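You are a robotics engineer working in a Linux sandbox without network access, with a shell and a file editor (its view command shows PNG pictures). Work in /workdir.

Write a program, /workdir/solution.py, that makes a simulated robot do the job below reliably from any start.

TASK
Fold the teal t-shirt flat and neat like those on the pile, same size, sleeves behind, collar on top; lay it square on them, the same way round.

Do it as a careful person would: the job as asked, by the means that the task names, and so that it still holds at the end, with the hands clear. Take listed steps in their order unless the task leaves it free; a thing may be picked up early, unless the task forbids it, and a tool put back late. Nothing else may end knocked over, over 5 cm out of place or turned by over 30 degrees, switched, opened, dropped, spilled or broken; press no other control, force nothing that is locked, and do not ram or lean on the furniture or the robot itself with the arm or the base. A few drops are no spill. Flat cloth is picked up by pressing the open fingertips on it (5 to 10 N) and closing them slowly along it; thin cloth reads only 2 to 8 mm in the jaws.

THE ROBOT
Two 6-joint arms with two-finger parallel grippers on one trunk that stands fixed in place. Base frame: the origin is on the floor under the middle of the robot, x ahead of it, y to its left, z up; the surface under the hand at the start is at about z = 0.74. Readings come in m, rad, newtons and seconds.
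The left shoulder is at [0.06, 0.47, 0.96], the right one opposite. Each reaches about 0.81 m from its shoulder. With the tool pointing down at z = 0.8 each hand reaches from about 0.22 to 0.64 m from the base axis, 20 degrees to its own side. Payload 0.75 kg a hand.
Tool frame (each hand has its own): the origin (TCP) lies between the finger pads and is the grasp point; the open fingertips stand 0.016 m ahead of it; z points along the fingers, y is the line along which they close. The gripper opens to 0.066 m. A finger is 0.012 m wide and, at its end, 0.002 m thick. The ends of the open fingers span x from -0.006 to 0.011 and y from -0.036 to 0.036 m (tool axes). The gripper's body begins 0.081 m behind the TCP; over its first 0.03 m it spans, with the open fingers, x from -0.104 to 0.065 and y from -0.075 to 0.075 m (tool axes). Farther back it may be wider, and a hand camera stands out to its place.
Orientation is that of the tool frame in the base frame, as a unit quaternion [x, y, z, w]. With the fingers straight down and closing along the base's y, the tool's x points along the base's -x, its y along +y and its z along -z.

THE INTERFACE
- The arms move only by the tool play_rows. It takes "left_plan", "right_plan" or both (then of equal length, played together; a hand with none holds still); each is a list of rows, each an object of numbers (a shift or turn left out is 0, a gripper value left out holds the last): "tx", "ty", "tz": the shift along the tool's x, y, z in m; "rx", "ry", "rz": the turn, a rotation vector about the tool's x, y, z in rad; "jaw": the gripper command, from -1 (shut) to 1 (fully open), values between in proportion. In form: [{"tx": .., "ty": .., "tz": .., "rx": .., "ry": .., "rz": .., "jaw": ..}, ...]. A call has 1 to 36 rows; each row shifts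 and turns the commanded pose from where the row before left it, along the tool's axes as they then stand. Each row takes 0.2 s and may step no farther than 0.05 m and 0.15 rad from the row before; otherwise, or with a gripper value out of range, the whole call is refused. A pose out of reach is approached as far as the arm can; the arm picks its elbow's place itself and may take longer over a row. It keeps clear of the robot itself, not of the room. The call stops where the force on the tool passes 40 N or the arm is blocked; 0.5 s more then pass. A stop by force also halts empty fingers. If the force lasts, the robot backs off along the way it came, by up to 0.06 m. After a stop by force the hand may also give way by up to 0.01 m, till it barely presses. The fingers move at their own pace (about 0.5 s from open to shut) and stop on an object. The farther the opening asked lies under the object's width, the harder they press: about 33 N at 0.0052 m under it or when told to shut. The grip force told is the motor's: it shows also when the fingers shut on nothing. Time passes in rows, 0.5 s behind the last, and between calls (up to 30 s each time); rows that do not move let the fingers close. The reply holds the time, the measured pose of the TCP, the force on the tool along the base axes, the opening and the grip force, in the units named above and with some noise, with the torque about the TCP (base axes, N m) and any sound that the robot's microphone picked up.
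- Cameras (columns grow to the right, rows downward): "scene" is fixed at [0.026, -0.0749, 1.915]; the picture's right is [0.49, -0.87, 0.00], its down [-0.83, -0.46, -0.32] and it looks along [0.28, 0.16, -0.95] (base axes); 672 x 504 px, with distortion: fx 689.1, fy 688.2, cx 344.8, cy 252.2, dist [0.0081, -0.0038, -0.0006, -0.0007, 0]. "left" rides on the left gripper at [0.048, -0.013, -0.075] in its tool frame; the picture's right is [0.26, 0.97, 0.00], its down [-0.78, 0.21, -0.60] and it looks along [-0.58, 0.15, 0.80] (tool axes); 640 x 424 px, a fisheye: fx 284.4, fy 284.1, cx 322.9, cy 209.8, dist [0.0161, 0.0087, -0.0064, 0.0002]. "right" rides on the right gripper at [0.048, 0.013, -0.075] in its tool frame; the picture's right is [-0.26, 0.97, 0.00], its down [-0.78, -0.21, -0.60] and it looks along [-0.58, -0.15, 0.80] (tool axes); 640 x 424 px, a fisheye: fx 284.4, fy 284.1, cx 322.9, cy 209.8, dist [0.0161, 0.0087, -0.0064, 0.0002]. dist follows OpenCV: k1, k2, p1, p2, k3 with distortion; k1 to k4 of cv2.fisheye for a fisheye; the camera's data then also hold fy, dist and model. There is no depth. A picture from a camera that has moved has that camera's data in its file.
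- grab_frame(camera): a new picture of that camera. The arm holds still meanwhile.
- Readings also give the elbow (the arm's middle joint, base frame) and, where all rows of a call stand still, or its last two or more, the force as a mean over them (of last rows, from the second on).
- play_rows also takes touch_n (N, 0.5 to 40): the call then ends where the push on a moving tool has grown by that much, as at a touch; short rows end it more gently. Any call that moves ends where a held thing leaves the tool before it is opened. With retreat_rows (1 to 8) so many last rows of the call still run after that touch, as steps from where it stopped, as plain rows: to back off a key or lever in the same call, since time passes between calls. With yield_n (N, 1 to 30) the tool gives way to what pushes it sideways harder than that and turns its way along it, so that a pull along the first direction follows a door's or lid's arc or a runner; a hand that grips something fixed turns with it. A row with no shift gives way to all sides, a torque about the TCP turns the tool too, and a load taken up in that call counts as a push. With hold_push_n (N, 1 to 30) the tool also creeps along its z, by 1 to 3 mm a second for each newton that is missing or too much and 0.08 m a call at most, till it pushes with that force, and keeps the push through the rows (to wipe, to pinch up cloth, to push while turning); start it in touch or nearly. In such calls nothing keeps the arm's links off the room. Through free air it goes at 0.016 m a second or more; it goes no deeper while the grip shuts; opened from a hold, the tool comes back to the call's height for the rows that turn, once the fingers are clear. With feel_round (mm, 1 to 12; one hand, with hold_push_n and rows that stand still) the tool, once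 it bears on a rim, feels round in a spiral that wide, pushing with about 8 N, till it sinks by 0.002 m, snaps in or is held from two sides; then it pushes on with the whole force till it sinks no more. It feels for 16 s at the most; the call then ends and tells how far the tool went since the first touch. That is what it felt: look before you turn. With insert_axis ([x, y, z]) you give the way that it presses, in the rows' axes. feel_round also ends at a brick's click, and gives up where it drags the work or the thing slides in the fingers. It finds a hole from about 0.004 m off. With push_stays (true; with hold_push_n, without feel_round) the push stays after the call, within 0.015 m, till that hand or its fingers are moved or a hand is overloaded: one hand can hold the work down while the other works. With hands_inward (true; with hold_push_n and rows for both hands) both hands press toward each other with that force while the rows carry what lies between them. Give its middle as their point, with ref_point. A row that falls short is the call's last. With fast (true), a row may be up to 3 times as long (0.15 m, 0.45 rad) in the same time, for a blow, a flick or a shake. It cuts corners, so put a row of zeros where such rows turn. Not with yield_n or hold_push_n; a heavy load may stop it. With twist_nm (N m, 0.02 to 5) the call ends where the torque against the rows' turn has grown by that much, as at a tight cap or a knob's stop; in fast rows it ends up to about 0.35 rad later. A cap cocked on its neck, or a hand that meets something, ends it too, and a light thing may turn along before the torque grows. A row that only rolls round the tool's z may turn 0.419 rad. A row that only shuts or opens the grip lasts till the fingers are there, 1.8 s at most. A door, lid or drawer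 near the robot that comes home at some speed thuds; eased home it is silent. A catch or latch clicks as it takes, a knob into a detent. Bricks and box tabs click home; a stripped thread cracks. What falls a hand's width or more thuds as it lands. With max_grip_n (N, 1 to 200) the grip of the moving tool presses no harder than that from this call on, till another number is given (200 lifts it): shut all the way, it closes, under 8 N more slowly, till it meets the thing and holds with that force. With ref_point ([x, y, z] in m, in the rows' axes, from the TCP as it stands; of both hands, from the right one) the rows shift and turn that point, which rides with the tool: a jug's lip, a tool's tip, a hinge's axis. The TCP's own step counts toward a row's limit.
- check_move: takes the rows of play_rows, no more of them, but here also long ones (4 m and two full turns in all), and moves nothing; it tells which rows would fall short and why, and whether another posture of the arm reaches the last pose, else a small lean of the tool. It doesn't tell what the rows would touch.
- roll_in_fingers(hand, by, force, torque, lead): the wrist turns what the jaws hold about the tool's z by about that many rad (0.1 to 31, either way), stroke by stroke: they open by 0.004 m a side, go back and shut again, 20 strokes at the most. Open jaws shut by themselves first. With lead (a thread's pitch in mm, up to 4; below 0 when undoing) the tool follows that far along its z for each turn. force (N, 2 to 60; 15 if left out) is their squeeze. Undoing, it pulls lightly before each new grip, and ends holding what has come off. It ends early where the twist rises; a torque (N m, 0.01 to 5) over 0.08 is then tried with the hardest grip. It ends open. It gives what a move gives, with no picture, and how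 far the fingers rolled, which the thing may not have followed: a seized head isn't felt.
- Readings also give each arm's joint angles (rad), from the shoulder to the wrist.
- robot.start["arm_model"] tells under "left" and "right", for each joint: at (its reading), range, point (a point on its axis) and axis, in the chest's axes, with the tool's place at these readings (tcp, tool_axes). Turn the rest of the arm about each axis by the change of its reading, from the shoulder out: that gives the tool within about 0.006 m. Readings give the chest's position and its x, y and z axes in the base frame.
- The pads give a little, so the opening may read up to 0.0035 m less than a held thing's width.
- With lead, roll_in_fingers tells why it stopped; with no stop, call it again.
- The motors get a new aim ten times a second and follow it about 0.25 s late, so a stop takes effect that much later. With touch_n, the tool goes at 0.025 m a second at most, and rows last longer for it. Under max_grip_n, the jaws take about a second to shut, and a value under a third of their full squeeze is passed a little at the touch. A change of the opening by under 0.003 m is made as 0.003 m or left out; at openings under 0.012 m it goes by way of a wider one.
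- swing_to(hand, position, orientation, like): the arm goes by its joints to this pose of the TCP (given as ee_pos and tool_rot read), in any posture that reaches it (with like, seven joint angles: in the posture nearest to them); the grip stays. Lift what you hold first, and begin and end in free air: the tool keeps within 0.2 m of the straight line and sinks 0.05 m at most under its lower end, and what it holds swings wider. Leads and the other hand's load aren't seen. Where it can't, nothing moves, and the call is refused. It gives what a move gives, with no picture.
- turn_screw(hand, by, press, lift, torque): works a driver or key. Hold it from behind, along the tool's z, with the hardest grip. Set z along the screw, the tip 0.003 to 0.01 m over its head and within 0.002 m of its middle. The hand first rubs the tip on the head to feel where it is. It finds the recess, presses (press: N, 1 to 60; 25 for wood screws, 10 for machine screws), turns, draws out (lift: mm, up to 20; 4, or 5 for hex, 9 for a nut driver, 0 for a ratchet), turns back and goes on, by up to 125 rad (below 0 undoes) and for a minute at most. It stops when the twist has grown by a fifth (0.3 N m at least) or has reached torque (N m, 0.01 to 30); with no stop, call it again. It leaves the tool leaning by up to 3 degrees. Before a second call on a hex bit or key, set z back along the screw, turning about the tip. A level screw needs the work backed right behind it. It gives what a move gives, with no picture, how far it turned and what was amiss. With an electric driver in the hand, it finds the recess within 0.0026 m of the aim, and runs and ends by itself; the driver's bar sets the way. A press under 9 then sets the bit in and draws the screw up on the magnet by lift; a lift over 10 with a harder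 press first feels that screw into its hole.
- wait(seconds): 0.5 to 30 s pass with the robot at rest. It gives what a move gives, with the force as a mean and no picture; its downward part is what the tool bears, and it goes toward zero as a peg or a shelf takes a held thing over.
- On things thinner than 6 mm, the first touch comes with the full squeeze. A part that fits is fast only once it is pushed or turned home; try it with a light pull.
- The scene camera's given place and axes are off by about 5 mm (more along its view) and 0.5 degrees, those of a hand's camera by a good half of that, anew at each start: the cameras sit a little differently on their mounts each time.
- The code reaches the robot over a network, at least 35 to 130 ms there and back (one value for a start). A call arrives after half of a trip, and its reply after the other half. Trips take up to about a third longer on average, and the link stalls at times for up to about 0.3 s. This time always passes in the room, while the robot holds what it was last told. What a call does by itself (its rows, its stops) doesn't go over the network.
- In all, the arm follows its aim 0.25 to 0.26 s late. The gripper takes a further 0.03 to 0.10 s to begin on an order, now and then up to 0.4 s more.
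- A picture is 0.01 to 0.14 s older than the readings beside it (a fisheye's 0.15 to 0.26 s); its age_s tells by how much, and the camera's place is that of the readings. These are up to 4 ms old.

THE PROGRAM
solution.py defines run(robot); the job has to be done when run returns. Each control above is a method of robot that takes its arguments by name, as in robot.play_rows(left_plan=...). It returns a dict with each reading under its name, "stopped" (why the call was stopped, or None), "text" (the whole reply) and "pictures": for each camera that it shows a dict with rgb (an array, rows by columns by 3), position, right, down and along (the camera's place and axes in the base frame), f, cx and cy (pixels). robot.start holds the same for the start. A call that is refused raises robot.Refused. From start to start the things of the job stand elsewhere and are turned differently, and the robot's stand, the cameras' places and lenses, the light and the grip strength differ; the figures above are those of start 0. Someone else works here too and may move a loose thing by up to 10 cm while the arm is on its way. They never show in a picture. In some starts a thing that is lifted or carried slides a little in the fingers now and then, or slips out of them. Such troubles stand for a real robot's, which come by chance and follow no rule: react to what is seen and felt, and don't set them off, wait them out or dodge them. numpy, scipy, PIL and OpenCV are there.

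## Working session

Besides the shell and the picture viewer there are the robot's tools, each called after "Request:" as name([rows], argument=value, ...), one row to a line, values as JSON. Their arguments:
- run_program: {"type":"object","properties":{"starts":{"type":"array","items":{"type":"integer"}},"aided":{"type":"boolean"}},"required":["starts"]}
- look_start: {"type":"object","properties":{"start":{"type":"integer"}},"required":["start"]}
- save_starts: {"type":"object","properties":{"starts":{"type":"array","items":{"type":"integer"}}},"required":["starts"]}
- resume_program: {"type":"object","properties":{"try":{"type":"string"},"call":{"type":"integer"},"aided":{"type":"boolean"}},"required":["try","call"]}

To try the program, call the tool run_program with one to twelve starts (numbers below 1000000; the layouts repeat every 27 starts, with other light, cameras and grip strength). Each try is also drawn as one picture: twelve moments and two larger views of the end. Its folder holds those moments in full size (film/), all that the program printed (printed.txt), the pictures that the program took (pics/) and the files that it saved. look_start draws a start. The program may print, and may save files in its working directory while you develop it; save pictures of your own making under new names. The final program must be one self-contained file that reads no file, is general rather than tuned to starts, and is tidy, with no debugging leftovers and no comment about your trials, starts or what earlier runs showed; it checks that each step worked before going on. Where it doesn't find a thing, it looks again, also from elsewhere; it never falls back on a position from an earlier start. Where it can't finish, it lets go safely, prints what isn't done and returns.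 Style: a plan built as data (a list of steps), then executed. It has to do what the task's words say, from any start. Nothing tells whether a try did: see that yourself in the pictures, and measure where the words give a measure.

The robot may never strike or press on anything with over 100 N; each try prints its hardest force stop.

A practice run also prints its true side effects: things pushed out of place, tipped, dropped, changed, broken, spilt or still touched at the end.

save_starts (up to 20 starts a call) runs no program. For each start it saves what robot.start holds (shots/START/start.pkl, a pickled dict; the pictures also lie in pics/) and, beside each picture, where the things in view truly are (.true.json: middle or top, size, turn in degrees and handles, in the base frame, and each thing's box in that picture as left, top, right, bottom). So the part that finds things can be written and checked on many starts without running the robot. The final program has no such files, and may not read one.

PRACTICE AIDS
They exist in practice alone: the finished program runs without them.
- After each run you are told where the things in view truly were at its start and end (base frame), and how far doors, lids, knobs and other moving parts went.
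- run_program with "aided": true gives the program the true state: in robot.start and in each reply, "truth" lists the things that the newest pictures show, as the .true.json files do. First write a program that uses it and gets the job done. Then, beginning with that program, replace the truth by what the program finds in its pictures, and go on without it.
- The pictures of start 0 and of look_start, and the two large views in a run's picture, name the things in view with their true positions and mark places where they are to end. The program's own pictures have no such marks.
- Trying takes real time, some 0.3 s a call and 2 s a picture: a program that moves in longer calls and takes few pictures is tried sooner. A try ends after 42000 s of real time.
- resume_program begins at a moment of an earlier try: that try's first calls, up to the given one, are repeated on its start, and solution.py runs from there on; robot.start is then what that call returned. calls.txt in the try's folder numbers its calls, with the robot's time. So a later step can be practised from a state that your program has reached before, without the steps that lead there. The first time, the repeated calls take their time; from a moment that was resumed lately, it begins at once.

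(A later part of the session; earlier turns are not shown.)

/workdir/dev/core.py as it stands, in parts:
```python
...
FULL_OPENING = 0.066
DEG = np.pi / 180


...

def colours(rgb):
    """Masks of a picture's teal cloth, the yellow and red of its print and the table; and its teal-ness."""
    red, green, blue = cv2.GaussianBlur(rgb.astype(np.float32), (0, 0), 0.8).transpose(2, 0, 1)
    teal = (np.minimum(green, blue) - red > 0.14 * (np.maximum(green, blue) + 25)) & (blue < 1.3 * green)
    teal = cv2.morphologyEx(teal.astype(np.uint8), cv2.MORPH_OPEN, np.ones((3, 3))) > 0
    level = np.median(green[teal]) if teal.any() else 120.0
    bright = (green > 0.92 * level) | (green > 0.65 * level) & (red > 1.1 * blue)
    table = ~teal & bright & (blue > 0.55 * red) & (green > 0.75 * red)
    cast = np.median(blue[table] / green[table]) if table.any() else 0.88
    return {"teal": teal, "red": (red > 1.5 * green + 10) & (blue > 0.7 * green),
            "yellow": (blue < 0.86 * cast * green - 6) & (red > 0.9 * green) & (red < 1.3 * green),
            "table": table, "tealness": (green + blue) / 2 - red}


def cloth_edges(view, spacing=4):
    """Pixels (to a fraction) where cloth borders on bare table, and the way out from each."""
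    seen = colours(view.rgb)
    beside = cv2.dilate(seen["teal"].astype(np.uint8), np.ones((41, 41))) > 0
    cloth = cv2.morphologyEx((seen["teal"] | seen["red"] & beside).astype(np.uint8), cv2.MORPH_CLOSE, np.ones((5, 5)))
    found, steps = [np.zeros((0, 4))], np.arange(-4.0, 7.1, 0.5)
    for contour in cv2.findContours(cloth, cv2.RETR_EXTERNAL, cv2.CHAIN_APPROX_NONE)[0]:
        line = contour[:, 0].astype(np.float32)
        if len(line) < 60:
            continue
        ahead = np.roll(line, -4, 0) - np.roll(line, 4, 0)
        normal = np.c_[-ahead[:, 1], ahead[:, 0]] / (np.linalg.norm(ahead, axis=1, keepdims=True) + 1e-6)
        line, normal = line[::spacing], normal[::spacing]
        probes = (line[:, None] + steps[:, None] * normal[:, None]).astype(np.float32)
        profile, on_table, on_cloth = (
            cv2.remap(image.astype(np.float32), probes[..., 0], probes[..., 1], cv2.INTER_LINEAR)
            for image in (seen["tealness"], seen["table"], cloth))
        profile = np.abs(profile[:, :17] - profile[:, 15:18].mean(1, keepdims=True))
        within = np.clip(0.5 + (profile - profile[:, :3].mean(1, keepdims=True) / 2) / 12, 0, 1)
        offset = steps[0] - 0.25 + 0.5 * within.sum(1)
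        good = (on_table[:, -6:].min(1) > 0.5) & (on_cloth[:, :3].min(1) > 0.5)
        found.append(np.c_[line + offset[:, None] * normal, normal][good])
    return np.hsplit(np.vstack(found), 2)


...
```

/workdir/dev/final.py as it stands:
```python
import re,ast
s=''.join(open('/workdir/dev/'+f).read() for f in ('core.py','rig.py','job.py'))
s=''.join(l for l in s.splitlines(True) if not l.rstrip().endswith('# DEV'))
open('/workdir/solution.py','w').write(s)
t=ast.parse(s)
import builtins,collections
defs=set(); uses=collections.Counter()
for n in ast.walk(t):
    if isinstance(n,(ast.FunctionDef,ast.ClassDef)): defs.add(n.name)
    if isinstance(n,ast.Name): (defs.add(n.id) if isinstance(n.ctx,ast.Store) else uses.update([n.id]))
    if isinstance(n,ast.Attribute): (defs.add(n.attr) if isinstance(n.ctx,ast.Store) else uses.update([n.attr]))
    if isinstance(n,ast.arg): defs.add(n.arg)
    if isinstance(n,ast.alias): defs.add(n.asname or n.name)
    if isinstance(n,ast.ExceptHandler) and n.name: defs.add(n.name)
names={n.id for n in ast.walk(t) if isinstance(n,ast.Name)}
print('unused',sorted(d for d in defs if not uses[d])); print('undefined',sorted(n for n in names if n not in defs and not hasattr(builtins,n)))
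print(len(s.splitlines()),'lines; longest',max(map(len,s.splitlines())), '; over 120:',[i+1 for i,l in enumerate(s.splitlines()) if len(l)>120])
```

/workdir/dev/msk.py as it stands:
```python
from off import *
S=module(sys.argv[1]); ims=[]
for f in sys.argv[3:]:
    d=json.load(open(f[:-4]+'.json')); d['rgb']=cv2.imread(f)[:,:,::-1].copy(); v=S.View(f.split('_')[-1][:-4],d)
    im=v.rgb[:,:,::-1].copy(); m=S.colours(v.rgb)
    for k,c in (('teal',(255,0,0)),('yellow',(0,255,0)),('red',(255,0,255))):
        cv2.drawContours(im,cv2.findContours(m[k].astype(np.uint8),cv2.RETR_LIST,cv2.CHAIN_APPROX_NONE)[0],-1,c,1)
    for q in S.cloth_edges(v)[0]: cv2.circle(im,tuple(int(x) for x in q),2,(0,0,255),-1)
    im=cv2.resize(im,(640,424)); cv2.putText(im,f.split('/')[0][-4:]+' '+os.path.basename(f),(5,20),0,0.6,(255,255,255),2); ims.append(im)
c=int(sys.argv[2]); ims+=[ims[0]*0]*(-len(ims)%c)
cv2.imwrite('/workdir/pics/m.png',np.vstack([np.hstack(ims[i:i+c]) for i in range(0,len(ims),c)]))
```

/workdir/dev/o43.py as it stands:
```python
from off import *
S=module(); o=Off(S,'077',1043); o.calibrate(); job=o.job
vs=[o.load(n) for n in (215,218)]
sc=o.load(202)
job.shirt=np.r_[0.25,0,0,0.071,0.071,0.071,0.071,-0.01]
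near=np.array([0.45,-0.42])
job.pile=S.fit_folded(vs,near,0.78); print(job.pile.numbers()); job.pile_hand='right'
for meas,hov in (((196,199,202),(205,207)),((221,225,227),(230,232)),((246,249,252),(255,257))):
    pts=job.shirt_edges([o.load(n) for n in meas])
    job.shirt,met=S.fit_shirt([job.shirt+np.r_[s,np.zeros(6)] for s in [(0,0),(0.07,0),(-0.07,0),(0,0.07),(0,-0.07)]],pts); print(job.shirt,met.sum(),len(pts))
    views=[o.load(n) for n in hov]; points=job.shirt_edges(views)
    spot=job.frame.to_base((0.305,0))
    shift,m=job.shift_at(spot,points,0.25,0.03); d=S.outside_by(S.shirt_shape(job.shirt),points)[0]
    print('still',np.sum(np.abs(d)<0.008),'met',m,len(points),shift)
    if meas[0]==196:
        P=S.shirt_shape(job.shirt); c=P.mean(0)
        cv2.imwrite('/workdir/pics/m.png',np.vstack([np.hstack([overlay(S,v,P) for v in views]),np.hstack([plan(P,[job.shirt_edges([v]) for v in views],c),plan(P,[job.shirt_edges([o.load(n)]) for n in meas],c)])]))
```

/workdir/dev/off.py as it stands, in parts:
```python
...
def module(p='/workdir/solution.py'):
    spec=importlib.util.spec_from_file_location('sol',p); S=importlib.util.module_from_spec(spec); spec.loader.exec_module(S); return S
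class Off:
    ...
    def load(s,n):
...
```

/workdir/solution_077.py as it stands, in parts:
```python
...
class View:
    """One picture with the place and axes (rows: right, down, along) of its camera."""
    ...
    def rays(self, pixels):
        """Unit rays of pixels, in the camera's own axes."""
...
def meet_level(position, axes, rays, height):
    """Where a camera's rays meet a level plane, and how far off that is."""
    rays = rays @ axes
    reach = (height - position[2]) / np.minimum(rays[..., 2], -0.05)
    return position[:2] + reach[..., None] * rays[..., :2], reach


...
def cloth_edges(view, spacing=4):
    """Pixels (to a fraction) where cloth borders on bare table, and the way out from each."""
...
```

View /workdir/pics/m.png

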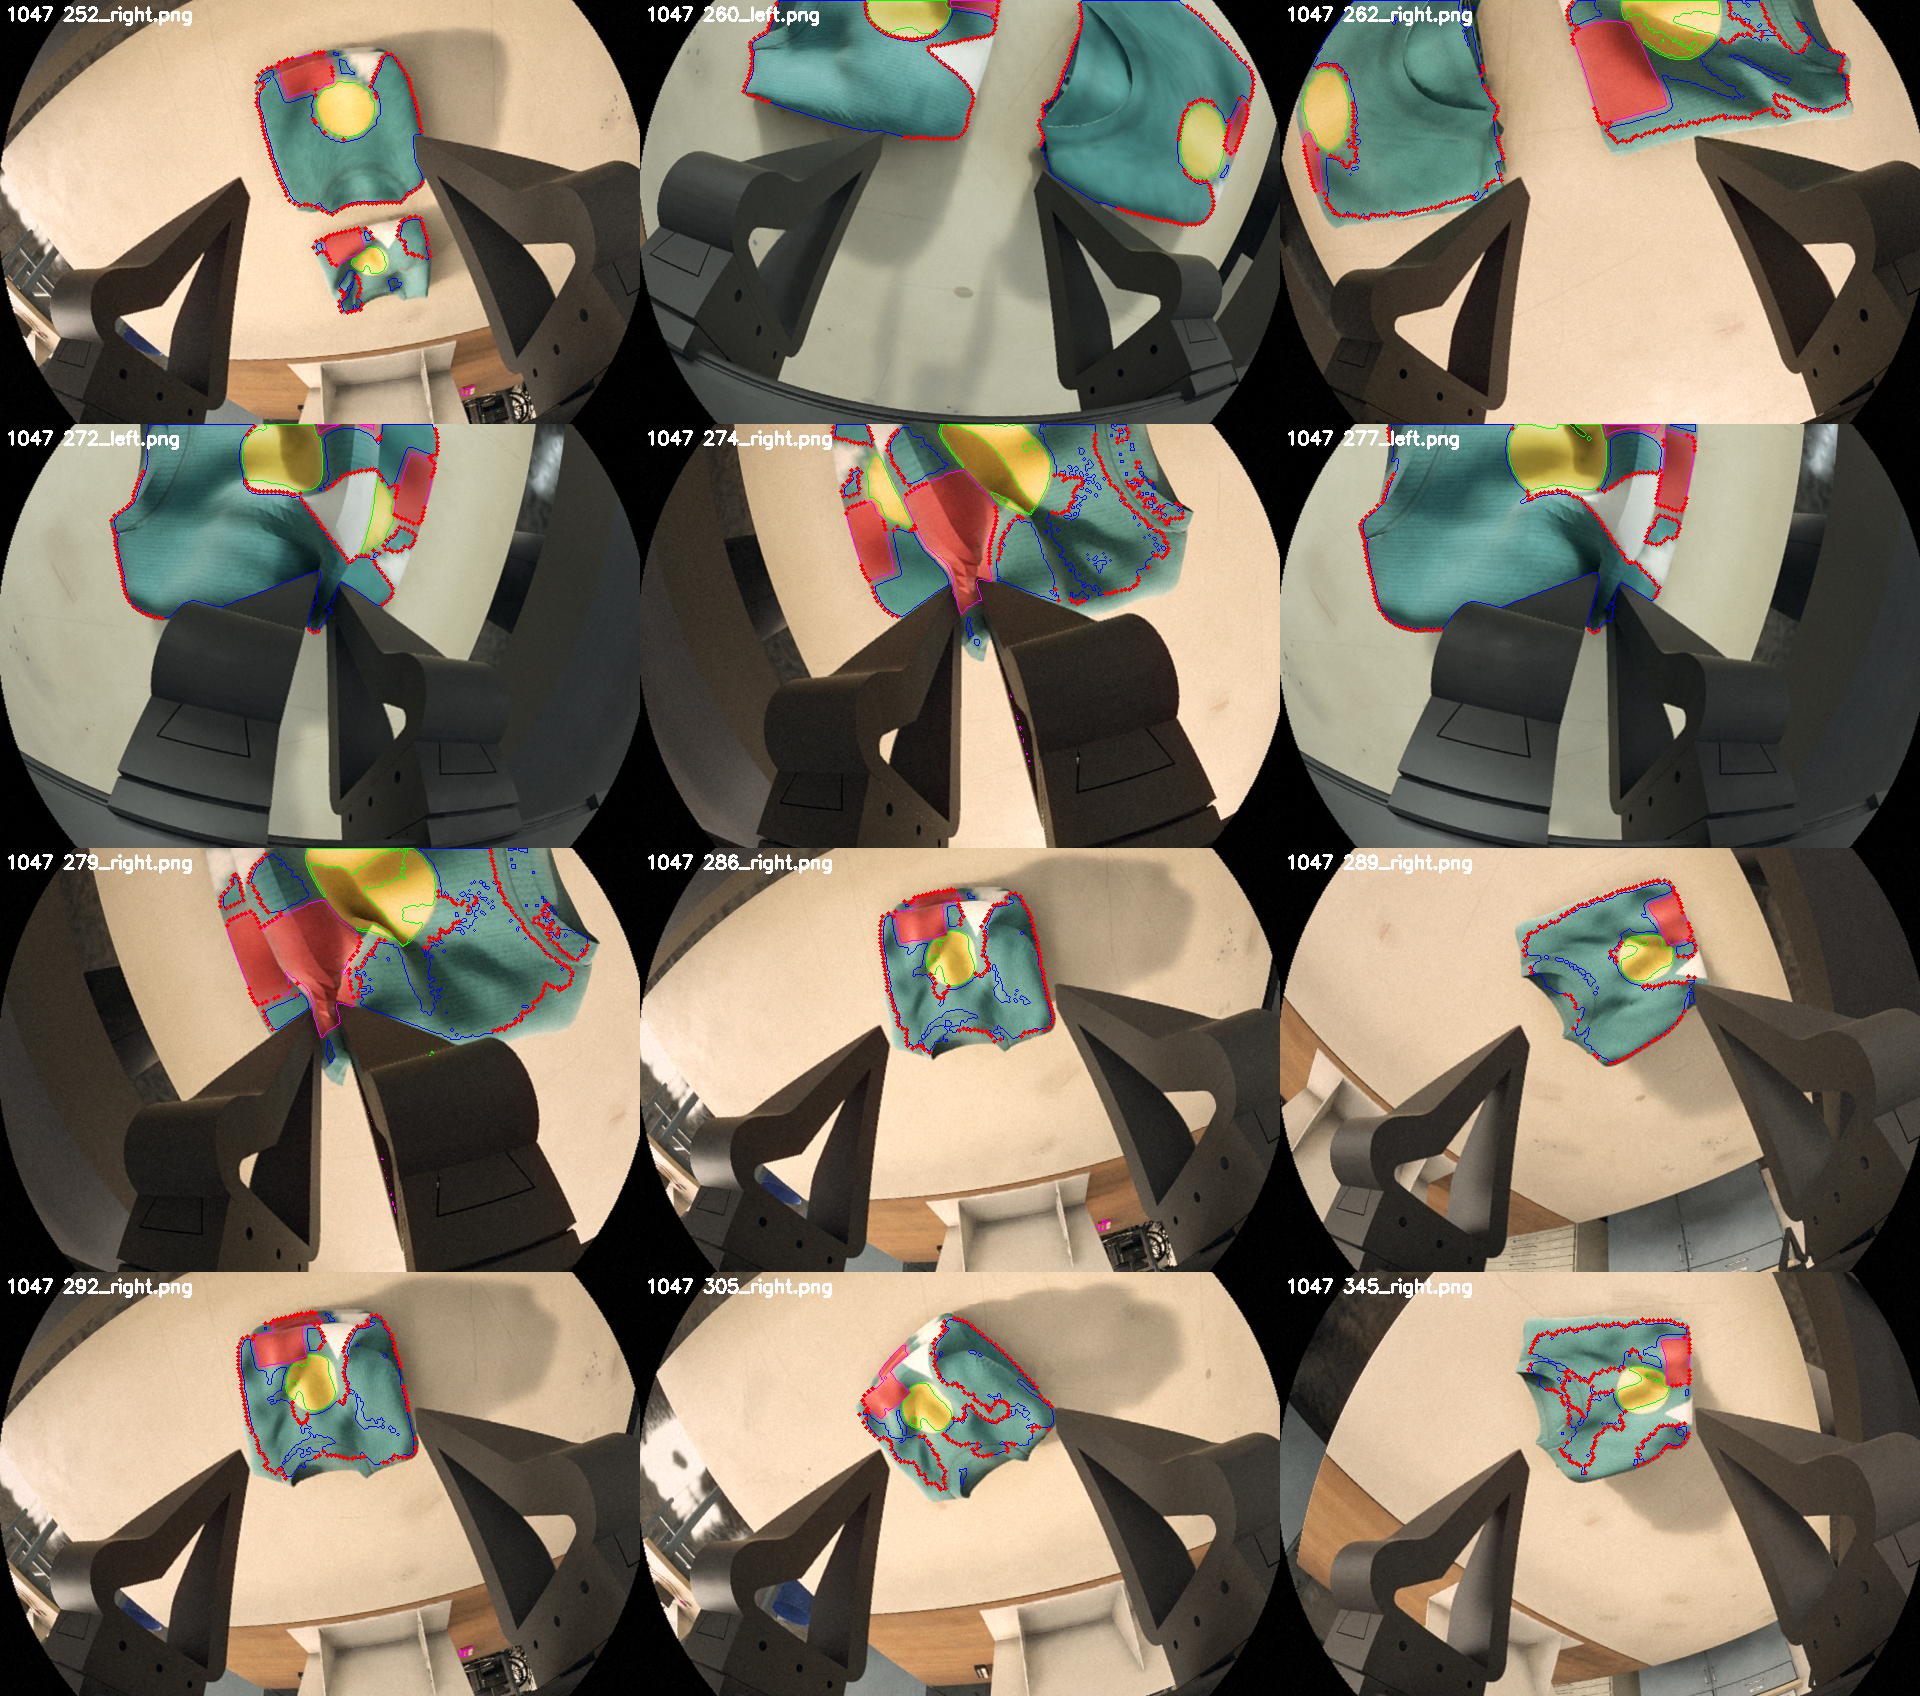

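```bash
cd /workdir/dev; cp core.py core_v17.py; cp job.py job_v17.py; cp rig.py rig_v17.py; python3 - <<'EOF'
s=open('core.py').read()
old=s[s.index('def colours(rgb):'):s.index('def cloth_edges')]
new='''def how_teal(image):
    red, green, blue = image.transpose(2, 0, 1)
    return (np.minimum(green, blue) - red) / (np.maximum(green, blue) + 25) * (blue < 1.3 * green)


def without_cast(image):
    """The picture as in neutral light, judged by the cloth in it. Overexposed parts stay as they are."""
    teal = cv2.erode(how_teal(cv2.blur(image, (5, 5))), np.ones((5, 5)))
    cloth = image[teal > max(0.08, 0.7 * np.percentile(teal, 99.5))]
    if len(cloth) < 500:
        return image
    gains = np.clip(TEAL / np.median(cloth / cloth[:, 1:2], 0), 0.75, 1.25).astype(np.float32)
    return np.where(image.max(2, keepdims=True) > 250, image, image * gains)


def colours(rgb):
    """Masks of a picture's teal cloth, the yellow and red of its print and the table; and its teal-ness."""
    taken = cv2.GaussianBlur(rgb.astype(np.float32), (0, 0), 0.8)
    image = without_cast(taken)
    red, green, blue = image.transpose(2, 0, 1)
    teal = cv2.morphologyEx((how_teal(image) > 0.13).astype(np.uint8), cv2.MORPH_OPEN, np.ones((3, 3))) > 0
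    level = np.median(green[teal]) if teal.any() else 120.0
    bright = (green > 0.92 * level) | (green > 0.65 * level) & (red > 1.1 * blue)
    table = (how_teal(image) < 0.08) & bright & (blue > 0.55 * red) & (green > 0.75 * red)
    tint = np.median(blue[table] / green[table]) if table.any() else 0.88
    return {"teal": teal, "red": (red > 1.5 * green + 10) & (blue > 0.7 * green),
            "yellow": (blue < 0.86 * tint * green - 6) & (red > 0.9 * green) & (red < 1.3 * green),
            "table": table, "tealness": taken[..., 1:].mean(2) - taken[..., 0]}


'''
s=s.replace(old,new)
s=s.replace('''DEG = np.pi / 180
''','''TEAL = np.array([0.6, 1.0, 0.985])      # red, green and blue of the cloth in neutral light
DEG = np.pi / 180
''',1)
open('core.py','w').write(s)
EOF
python3 final.py; cd ../runs;  P=077_start1047/pics; Q=077_start1043/pics; python3 ../dev/msk.py /workdir/solution.py 3 $P/{252_right,262_right,274_right,279_right,286_right,305_right,345_right}.png $Q/{205_left,207_right,196_left,199_right,202_scene}.png
```

```text
unused ['_', '__init__', 'run']
undefined []
1291 lines; longest 120 ; over 120: []
```

View /workdir/pics/m.png

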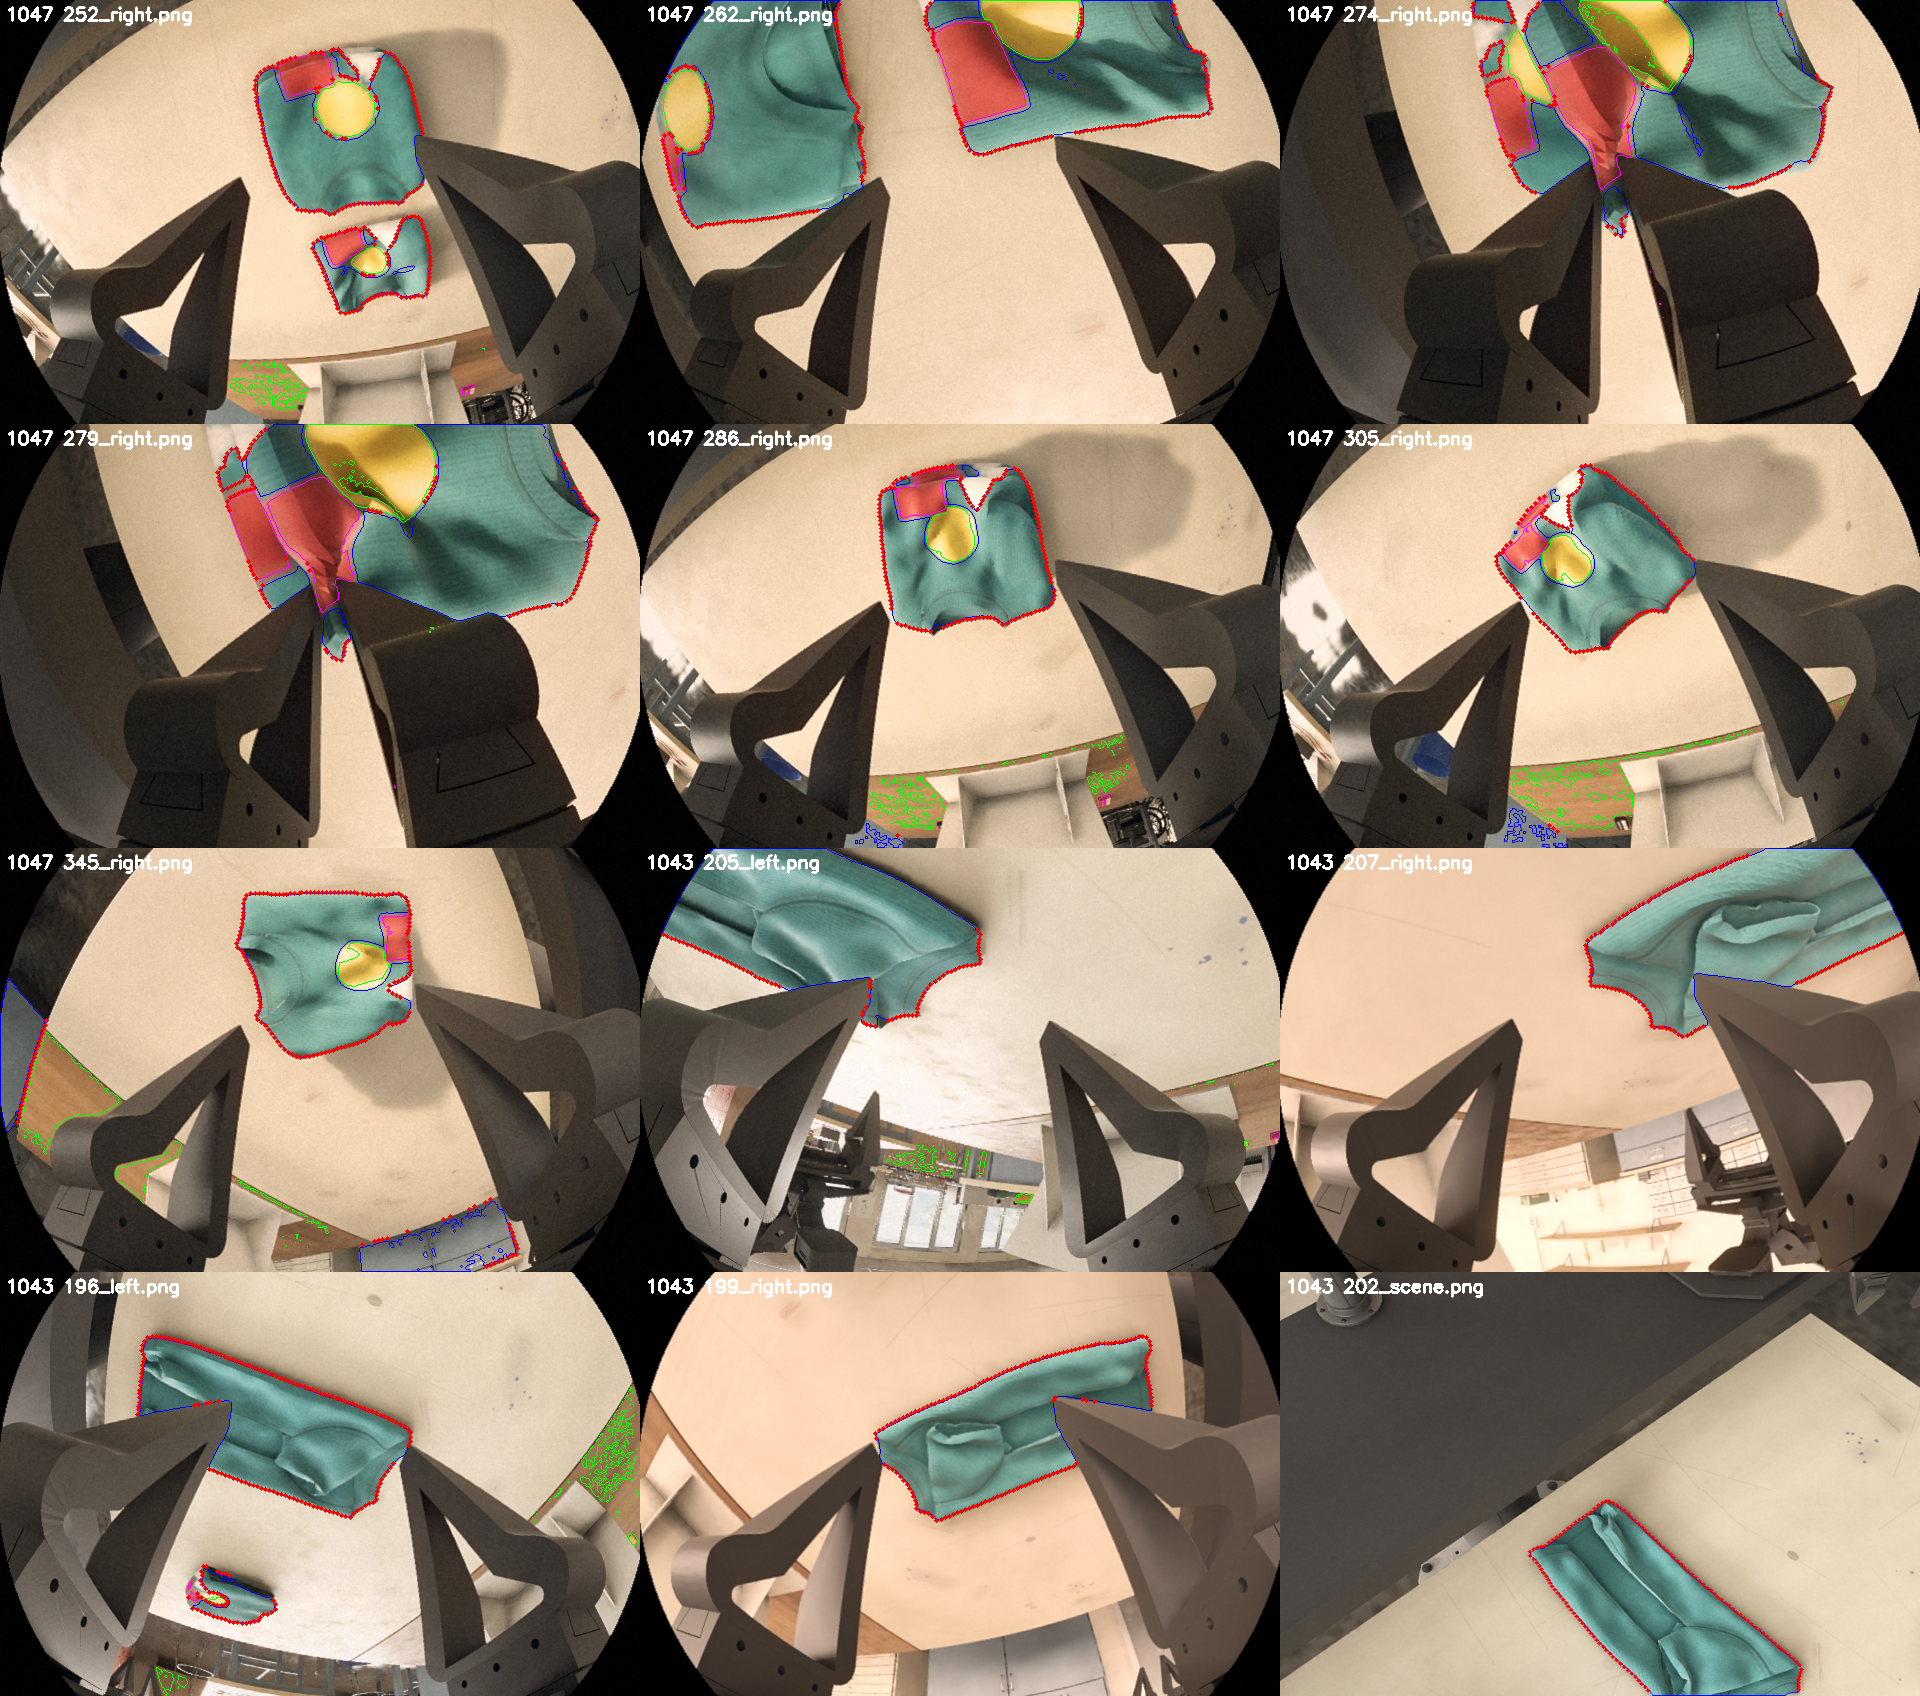

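```bash
cd /workdir/dev; python3 o43.py; ls ../shots | wc -l; cat > reg.py <<'EOF'
from off import *
A=module('/workdir/solution_077.py'); B=module()
from multiprocessing import Pool
def one(f):
    d=json.load(open(f[:-4]+'.json')); d['rgb']=cv2.imread(f)[:,:,::-1].copy(); v=A.View(f.split('_')[-1][:-4],d)
    pa,pb=A.cloth_edges(v,1)[0],B.cloth_edges(v,1)[0]
    def near(p):
        if not len(p): return p
        q=A.meet_level(v.position,v.axes,v.rays(p),0.743)[0]; return p[(q[:,0]>0.2)&(q[:,0]<0.72)&(np.abs(q[:,1])<0.55)]
    pa,pb=near(pa),near(pb)
    if not len(pa) or not len(pb): return f,len(pa),len(pb),0,0,0,1,1
    from scipy.spatial import cKDTree
    da=cKDTree(pb).query(pa)[0]; db=cKDTree(pa).query(pb)[0]
    im=cv2.GaussianBlur(v.rgb.astype(np.float32),(0,0),0.8); g=np.median((B.without_cast(im)/(im+1e-3))[im.min(2)>20],0)
    return f,len(pa),len(pb),(da>3).sum(),(db>3).sum(),np.median(db),g[0],g[2]
fs=[]
for d in sorted(glob.glob('/workdir/runs/07[4-7]_start*')): fs+=sorted(glob.glob(d+'/pics/*.png'))
cv2.setNumThreads(1)
with Pool(os.cpu_count()) as p: R=p.map(one,fs,20)
pickle.dump(R,open('reg.pkl','wb'))
import collections
by=collections.defaultdict(list)
for r in R: by[(r[0].split('/')[3][-4:],r[0].split('_')[-1][:-4])].append(r[1:])
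for k in sorted({k[0] for k in by}):
    print(k,' | '.join('%s lost %.2f new %.2f gr %.2f-%.2f gb %.2f-%.2f'%(c[0],a[:,2].sum()/a[:,0].sum(),a[:,3].sum()/a[:,1].sum(),a[:,5].min(),a[:,5].max(),a[:,6].min(),a[:,6].max()) for c in ('scene','left','right') for a in [np.array(by[k,c])]))
EOF
nproc; time python3 reg.py
```

```text
calibrated [ 0.221 -0.016  0.155] 0.00046544172469482767 {'left': array([ 0.3,  0.2, -0. , -1.2, -0.2,  2.4]), 'right': array([-0.1, -0. , -0.1, -0.2,  0.7, -2.7])}
[ 0.454 -0.38  -0.198]
[ 0.249 -0.002 -0.009  0.07   0.079  0.071  0.071 -0.01 ] 343 413
still 127 met 143 187 [-0.011  0.   ]
[ 0.248 -0.005 -0.02   0.073  0.087  0.067  0.064 -0.01 ] 347 413
still 131 met 132 184 [-0.008 -0.   ]
[ 0.248 -0.01  -0.019  0.078  0.091  0.063  0.06  -0.01 ] 352 424
still 136 met 132 186 [-0.007 -0.001]
47
2
1012 s lost 0.01 new 0.01 gr 0.95-1.02 gb 1.07-1.08 | l lost 0.17 new 0.10 gr 0.79-1.00 gb 1.03-1.11 | r lost 0.15 new 0.09 gr 0.87-1.04 gb 1.06-1.08
1013 s lost 0.02 new 0.00 gr 0.91-0.94 gb 1.06-1.07 | l lost 0.18 new 0.17 gr 0.84-0.98 gb 1.05-1.10 | r lost 0.08 new 0.03 gr 0.86-1.03 gb 1.03-1.05
1014 s lost 0.00 new 0.00 gr 1.01-1.08 gb 1.01-1.01 | l lost 0.15 new 0.07 gr 0.85-1.01 gb 1.03-1.07 | r lost 0.03 new 0.01 gr 0.91-1.11 gb 1.00-1.02
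1015 s lost 0.00 new 0.01 gr 1.03-1.08 gb 0.96-0.97 | l lost 0.02 new 0.03 gr 0.96-1.13 gb 0.94-0.96 | r lost 0.03 new 0.01 gr 0.89-1.08 gb 1.00-1.01
1016 s lost 0.00 new 0.00 gr 1.04-1.10 gb 0.97-0.98 | l lost 0.01 new 0.00 gr 0.91-1.04 gb 0.98-1.00 | r lost 0.02 new 0.00 gr 0.89-1.09 gb 1.00-1.02
1017 s lost 0.00 new 0.00 gr 1.02-1.08 gb 0.96-0.98 | l lost 0.05 new 0.03 gr 0.86-1.01 gb 0.99-1.02 | r lost 0.04 new 0.02 gr 0.83-1.03 gb 0.99-1.00
1018 s lost 0.00 new 0.01 gr 1.08-1.15 gb 0.95-0.96 | l lost 0.01 new 0.02 gr 0.96-1.10 gb 0.94-0.96 | r lost 0.02 new 0.02 gr 0.94-1.16 gb 0.94-0.95
1019 s lost 0.00 new 0.00 gr 0.96-1.03 gb 1.01-1.02 | l lost 0.04 new 0.04 gr 0.86-1.00 gb 1.00-1.04 | r lost 0.03 new 0.01 gr 0.87-1.06 gb 0.99-1.00
1020 s lost 0.00 new 0.00 gr 0.95-1.01 gb 1.03-1.04 | l lost 0.07 new 0.04 gr 0.87-1.03 gb 1.02-1.05 | r lost 0.07 new 0.04 gr 0.88-1.04 gb 1.03-1.04
1021 s lost 0.00 new 0.00 gr 0.96-1.05 gb 1.04-1.05 | l lost 0.08 new 0.05 gr 0.81-1.01 gb 1.02-1.05 | r lost 0.01 new 0.00 gr 0.91-1.10 gb 0.99-1.00
1022 s lost 0.01 new 0.01 gr 1.00-1.07 gb 0.97-0.98 | l lost 0.14 new 0.05 gr 0.80-0.99 gb 1.01-1.06 | r lost 0.02 new 0.01 gr 0.90-1.09 gb 0.98-1.00
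1023 s lost 0.00 new 0.00 gr 0.98-1.05 gb 1.02-1.03 | l lost 0.06 new 0.04 gr 0.87-1.00 gb 1.01-1.06 | r lost 0.09 new 0.05 gr 0.87-1.04 gb 1.03-1.04
1024 s lost 0.02 new 0.00 gr 1.02-1.13 gb 0.96-0.99 | l lost 0.18 new 0.09 gr 0.86-1.00 gb 1.00-1.02 | r lost 0.12 new 0.07 gr 0.81-1.01 gb 1.01-1.04
1025 s lost 0.00 new 0.02 gr 1.01-1.06 gb 0.99-1.00 | l lost 0.17 new 0.10 gr 0.79-0.98 gb 1.03-1.07 | r lost 0.05 new 0.03 gr 0.88-1.06 gb 1.01-1.02
1026 s lost 0.02 new 0.00 gr 0.99-1.02 gb 1.03-1.03 | l lost 0.20 new 0.14 gr 0.87-0.98 gb 1.05-1.09 | r lost 0.04 new 0.01 gr 0.89-1.08 gb 1.01-1.03
1027 s lost 0.05 new 0.04 gr 0.88-0.94 gb 1.09-1.10 | l lost 0.36 new 0.37 gr 0.83-0.93 gb 1.06-1.12 | r lost 0.18 new 0.13 gr 0.82-0.99 gb 1.04-1.08
1028 s lost 0.00 new 0.00 gr 1.01-1.04 gb 0.99-1.00 | l lost 0.01 new 0.00 gr 0.89-1.04 gb 0.96-0.99 | r lost 0.01 new 0.01 gr 0.91-1.11 gb 0.96-0.97
1029 s lost 0.01 new 0.00 gr 1.03-1.11 gb 0.95-0.96 | l lost 0.01 new 0.01 gr 0.92-1.03 gb 0.97-1.00 | r lost 0.02 new 0.03 gr 0.94-1.17 gb 0.93-0.94
1030 s lost 0.00 new 0.01 gr 1.01-1.07 gb 0.93-0.94 | l lost 0.01 new 0.01 gr 0.90-1.03 gb 0.96-0.99 | r lost 0.02 new 0.01 gr 0.87-1.13 gb 0.94-0.95
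1031 s lost 0.02 new 0.14 gr 1.12-1.19 gb 0.92-0.92 | l lost 0.01 new 0.01 gr 0.91-1.10 gb 0.96-0.98 | r lost 0.01 new 0.03 gr 0.92-1.13 gb 0.96-0.96
1032 s lost 0.01 new 0.00 gr 1.01-1.10 gb 0.95-0.96 | l lost 0.01 new 0.01 gr 0.89-1.06 gb 0.95-0.96 | r lost 0.01 new 0.01 gr 0.88-1.07 gb 0.96-0.97
1033 s lost 0.00 new 0.00 gr 1.00-1.09 gb 1.01-1.03 | l lost 0.28 new 0.18 gr 0.90-1.04 gb 1.00-1.07 | r lost 0.01 new 0.01 gr 0.89-1.13 gb 0.99-1.02
1034 s lost 0.00 new 0.00 gr 1.01-1.10 gb 1.01-1.02 | l lost 0.02 new 0.02 gr 0.93-1.07 gb 1.02-1.05 | r lost 0.01 new 0.01 gr 0.92-1.12 gb 1.00-1.02
1035 s lost 0.00 new 0.00 gr 1.01-1.04 gb 0.97-0.98 | l lost 0.02 new 0.01 gr 0.88-1.01 gb 0.98-1.00 | r lost 0.03 new 0.03 gr 0.93-1.16 gb 0.94-0.95
1036 s lost 0.01 new 0.00 gr 1.04-1.07 gb 0.93-0.94 | l lost 0.01 new 0.00 gr 0.81-1.04 gb 0.98-1.00 | r lost 0.02 new 0.01 gr 0.88-1.07 gb 1.00-1.01
1037 s lost 0.00 new 0.00 gr 0.97-1.04 gb 1.01-1.02 | l lost 0.01 new 0.01 gr 0.82-1.04 gb 0.98-1.01 | r lost 0.04 new 0.01 gr 0.86-1.05 gb 1.00-1.01
1038 s lost 0.00 new 0.00 gr 0.97-1.02 gb 0.99-1.01 | l lost 0.04 new 0.03 gr 0.87-1.04 gb 0.99-1.03 | r lost 0.04 new 0.03 gr 0.88-1.04 gb 1.00-1.03
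1039 s lost 0.00 new 0.00 gr 0.95-0.98 gb 1.01-1.02 | l lost 0.06 new 0.03 gr 0.80-1.06 gb 1.01-1.03 | r lost 0.04 new 0.02 gr 0.89-1.05 gb 1.01-1.03
1040 s lost 0.00 new 0.01 gr 0.93-0.97 gb 0.99-1.00 | l lost 0.12 new 0.11 gr 0.85-0.99 gb 1.04-1.07 | r lost 0.06 new 0.02 gr 0.84-1.01 gb 1.00-1.02
1041 s lost 0.01 new 0.00 gr 0.96-0.99 gb 1.00-1.01 | l lost 0.26 new 0.19 gr 0.81-0.97 gb 1.05-1.10 | r lost 0.06 new 0.01 gr 0.88-1.05 gb 1.00-1.02
1042 s lost 0.00 new 0.01 gr 1.00-1.08 gb 1.00-1.02 | l lost 0.07 new 0.05 gr 0.82-1.01 gb 1.00-1.04 | r lost 0.04 new 0.02 gr 0.89-1.06 gb 1.00-1.02
1043 s lost 0.01 new 0.00 gr 0.93-0.94 gb 1.03-1.04 | l lost 0.20 new 0.15 gr 0.82-0.92 gb 1.02-1.04 | r lost 0.49 new 0.52 gr 0.78-0.89 gb 1.07-1.09
1044 s lost 0.00 new 0.00 gr 1.02-1.07 gb 0.96-0.97 | l lost 0.01 new 0.01 gr 0.89-1.06 gb 0.97-0.99 | r lost 0.03 new 0.03 gr 0.94-1.20 gb 0.94-0.95
1045 s lost 0.00 new 0.00 gr 1.01-1.08 gb 0.97-0.97 | l lost 0.13 new 0.07 gr 0.86-0.97 gb 1.01-1.06 | r lost 0.01 new 0.02 gr 0.89-1.09 gb 0.97-0.98
1046 s lost 0.00 new 0.01 gr 1.00-1.04 gb 0.98-0.99 | l lost 0.01 new 0.01 gr 0.91-1.06 gb 0.97-1.00 | r lost 0.01 new 0.00 gr 0.90-1.11 gb 0.99-1.00
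1047 s lost 0.00 new 0.00 gr 0.98-1.09 gb 1.00-1.04 | l lost 0.08 new 0.04 gr 0.89-1.16 gb 1.00-1.04 | r lost 0.67 new 0.57 gr 0.76-1.12 gb 1.05-1.11
real	3m10.402s
user	5m33.597s
sys	0m26.696s
```

```bash
cd /workdir/runs; python3 - <<'EOF' > /tmp/l.txt
import pickle
R=pickle.load(open('../dev/reg.pkl','rb'))
R=[r for r in R if r[0].split('/')[3][-4:] not in ('1043','1047')]
a=sorted(R,key=lambda r:r[6]); seen=set(); out=[]
for r in a:
    k=r[0].split('/')[3]
    if k not in seen and len(out)<6: seen.add(k); out.append(r)
for r in sorted(R,key=lambda r:-r[4]):
    k=r[0].split('/')[3]
    if k not in seen and len(out)<10: seen.add(k); out.append(r)
out+=[max([r for r in R if '1031' in r[0] and 'scene' in r[0]],key=lambda r:r[4]), max(R,key=lambda r:r[6])]
import sys
for r in out: print(r[0].replace('/workdir/runs/','')); print(r,file=sys.stderr)
EOF
python3 ../dev/msk.py /workdir/solution.py 3 $(cat /tmp/l.txt)
```

```text
('/workdir/runs/074_start1012/pics/066_left.png', 69, 49, np.int64(58), np.int64(36), np.float64(12.41007225778826), np.float32(0.7875425), np.float32(1.0406181))
('/workdir/runs/076_start1025/pics/066_left.png', 4, 18, np.int64(0), np.int64(9), np.float64(2.8264286562950236), np.float32(0.7884073), np.float32(1.0360216))
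('/workdir/runs/077_start1039/pics/066_left.png', 95, 91, np.int64(9), np.int64(9), np.float64(0.5370707428182357), np.float32(0.8000967), np.float32(1.0128312))
('/workdir/runs/074_start1022/pics/066_left.png', 4, 41, np.int64(4), np.int64(41), np.float64(121.80369747520164), np.float32(0.8038938), np.float32(1.0242101))
('/workdir/runs/077_start1041/pics/066_left.png', 267, 210, np.int64(123), np.int64(51), np.float64(0.7522954049504527), np.float32(0.80937046), np.float32(1.0648626))
('/workdir/runs/077_start1036/pics/066_left.png', 122, 102, np.int64(33), np.int64(17), np.float64(0.4866090473282458), np.float32(0.81337196), np.float32(0.98692626))
('/workdir/runs/076_start1027/pics/315_left.png', 892, 792, np.int64(572), np.int64(441), np.float64(3.951261344340991), np.float32(0.896563), np.float32(1.0637722))
('/workdir/runs/074_start1013/pics/036_left.png', 672, 770, np.int64(261), np.int64(334), np.float64(1.3102585368733357), np.float32(0.8986025), np.float32(1.0601977))
('/workdir/runs/076_start1026/pics/256_left.png', 619, 565, np.int64(370), np.int64(300), np.float64(4.227817838853015), np.float32(0.8954602), np.float32(1.0555873))
('/workdir/runs/076_start1033/pics/036_left.png', 839, 750, np.int64(417), np.int64(298), np.float64(1.4250616818185922), np.float32(0.90616703), np.float32(1.0709579))
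('/workdir/runs/076_start1031/pics/202_scene.png', 565, 799, np.int64(2), np.int64(228), np.float64(0.5069635237792087), np.float32(1.1583357), np.float32(0.91810244))
('/workdir/runs/077_start1044/pics/255_right.png', 538, 460, np.int64(77), np.int64(5), np.float64(0.45208584662803747), np.float32(1.198478), np.float32(0.9373461))
```

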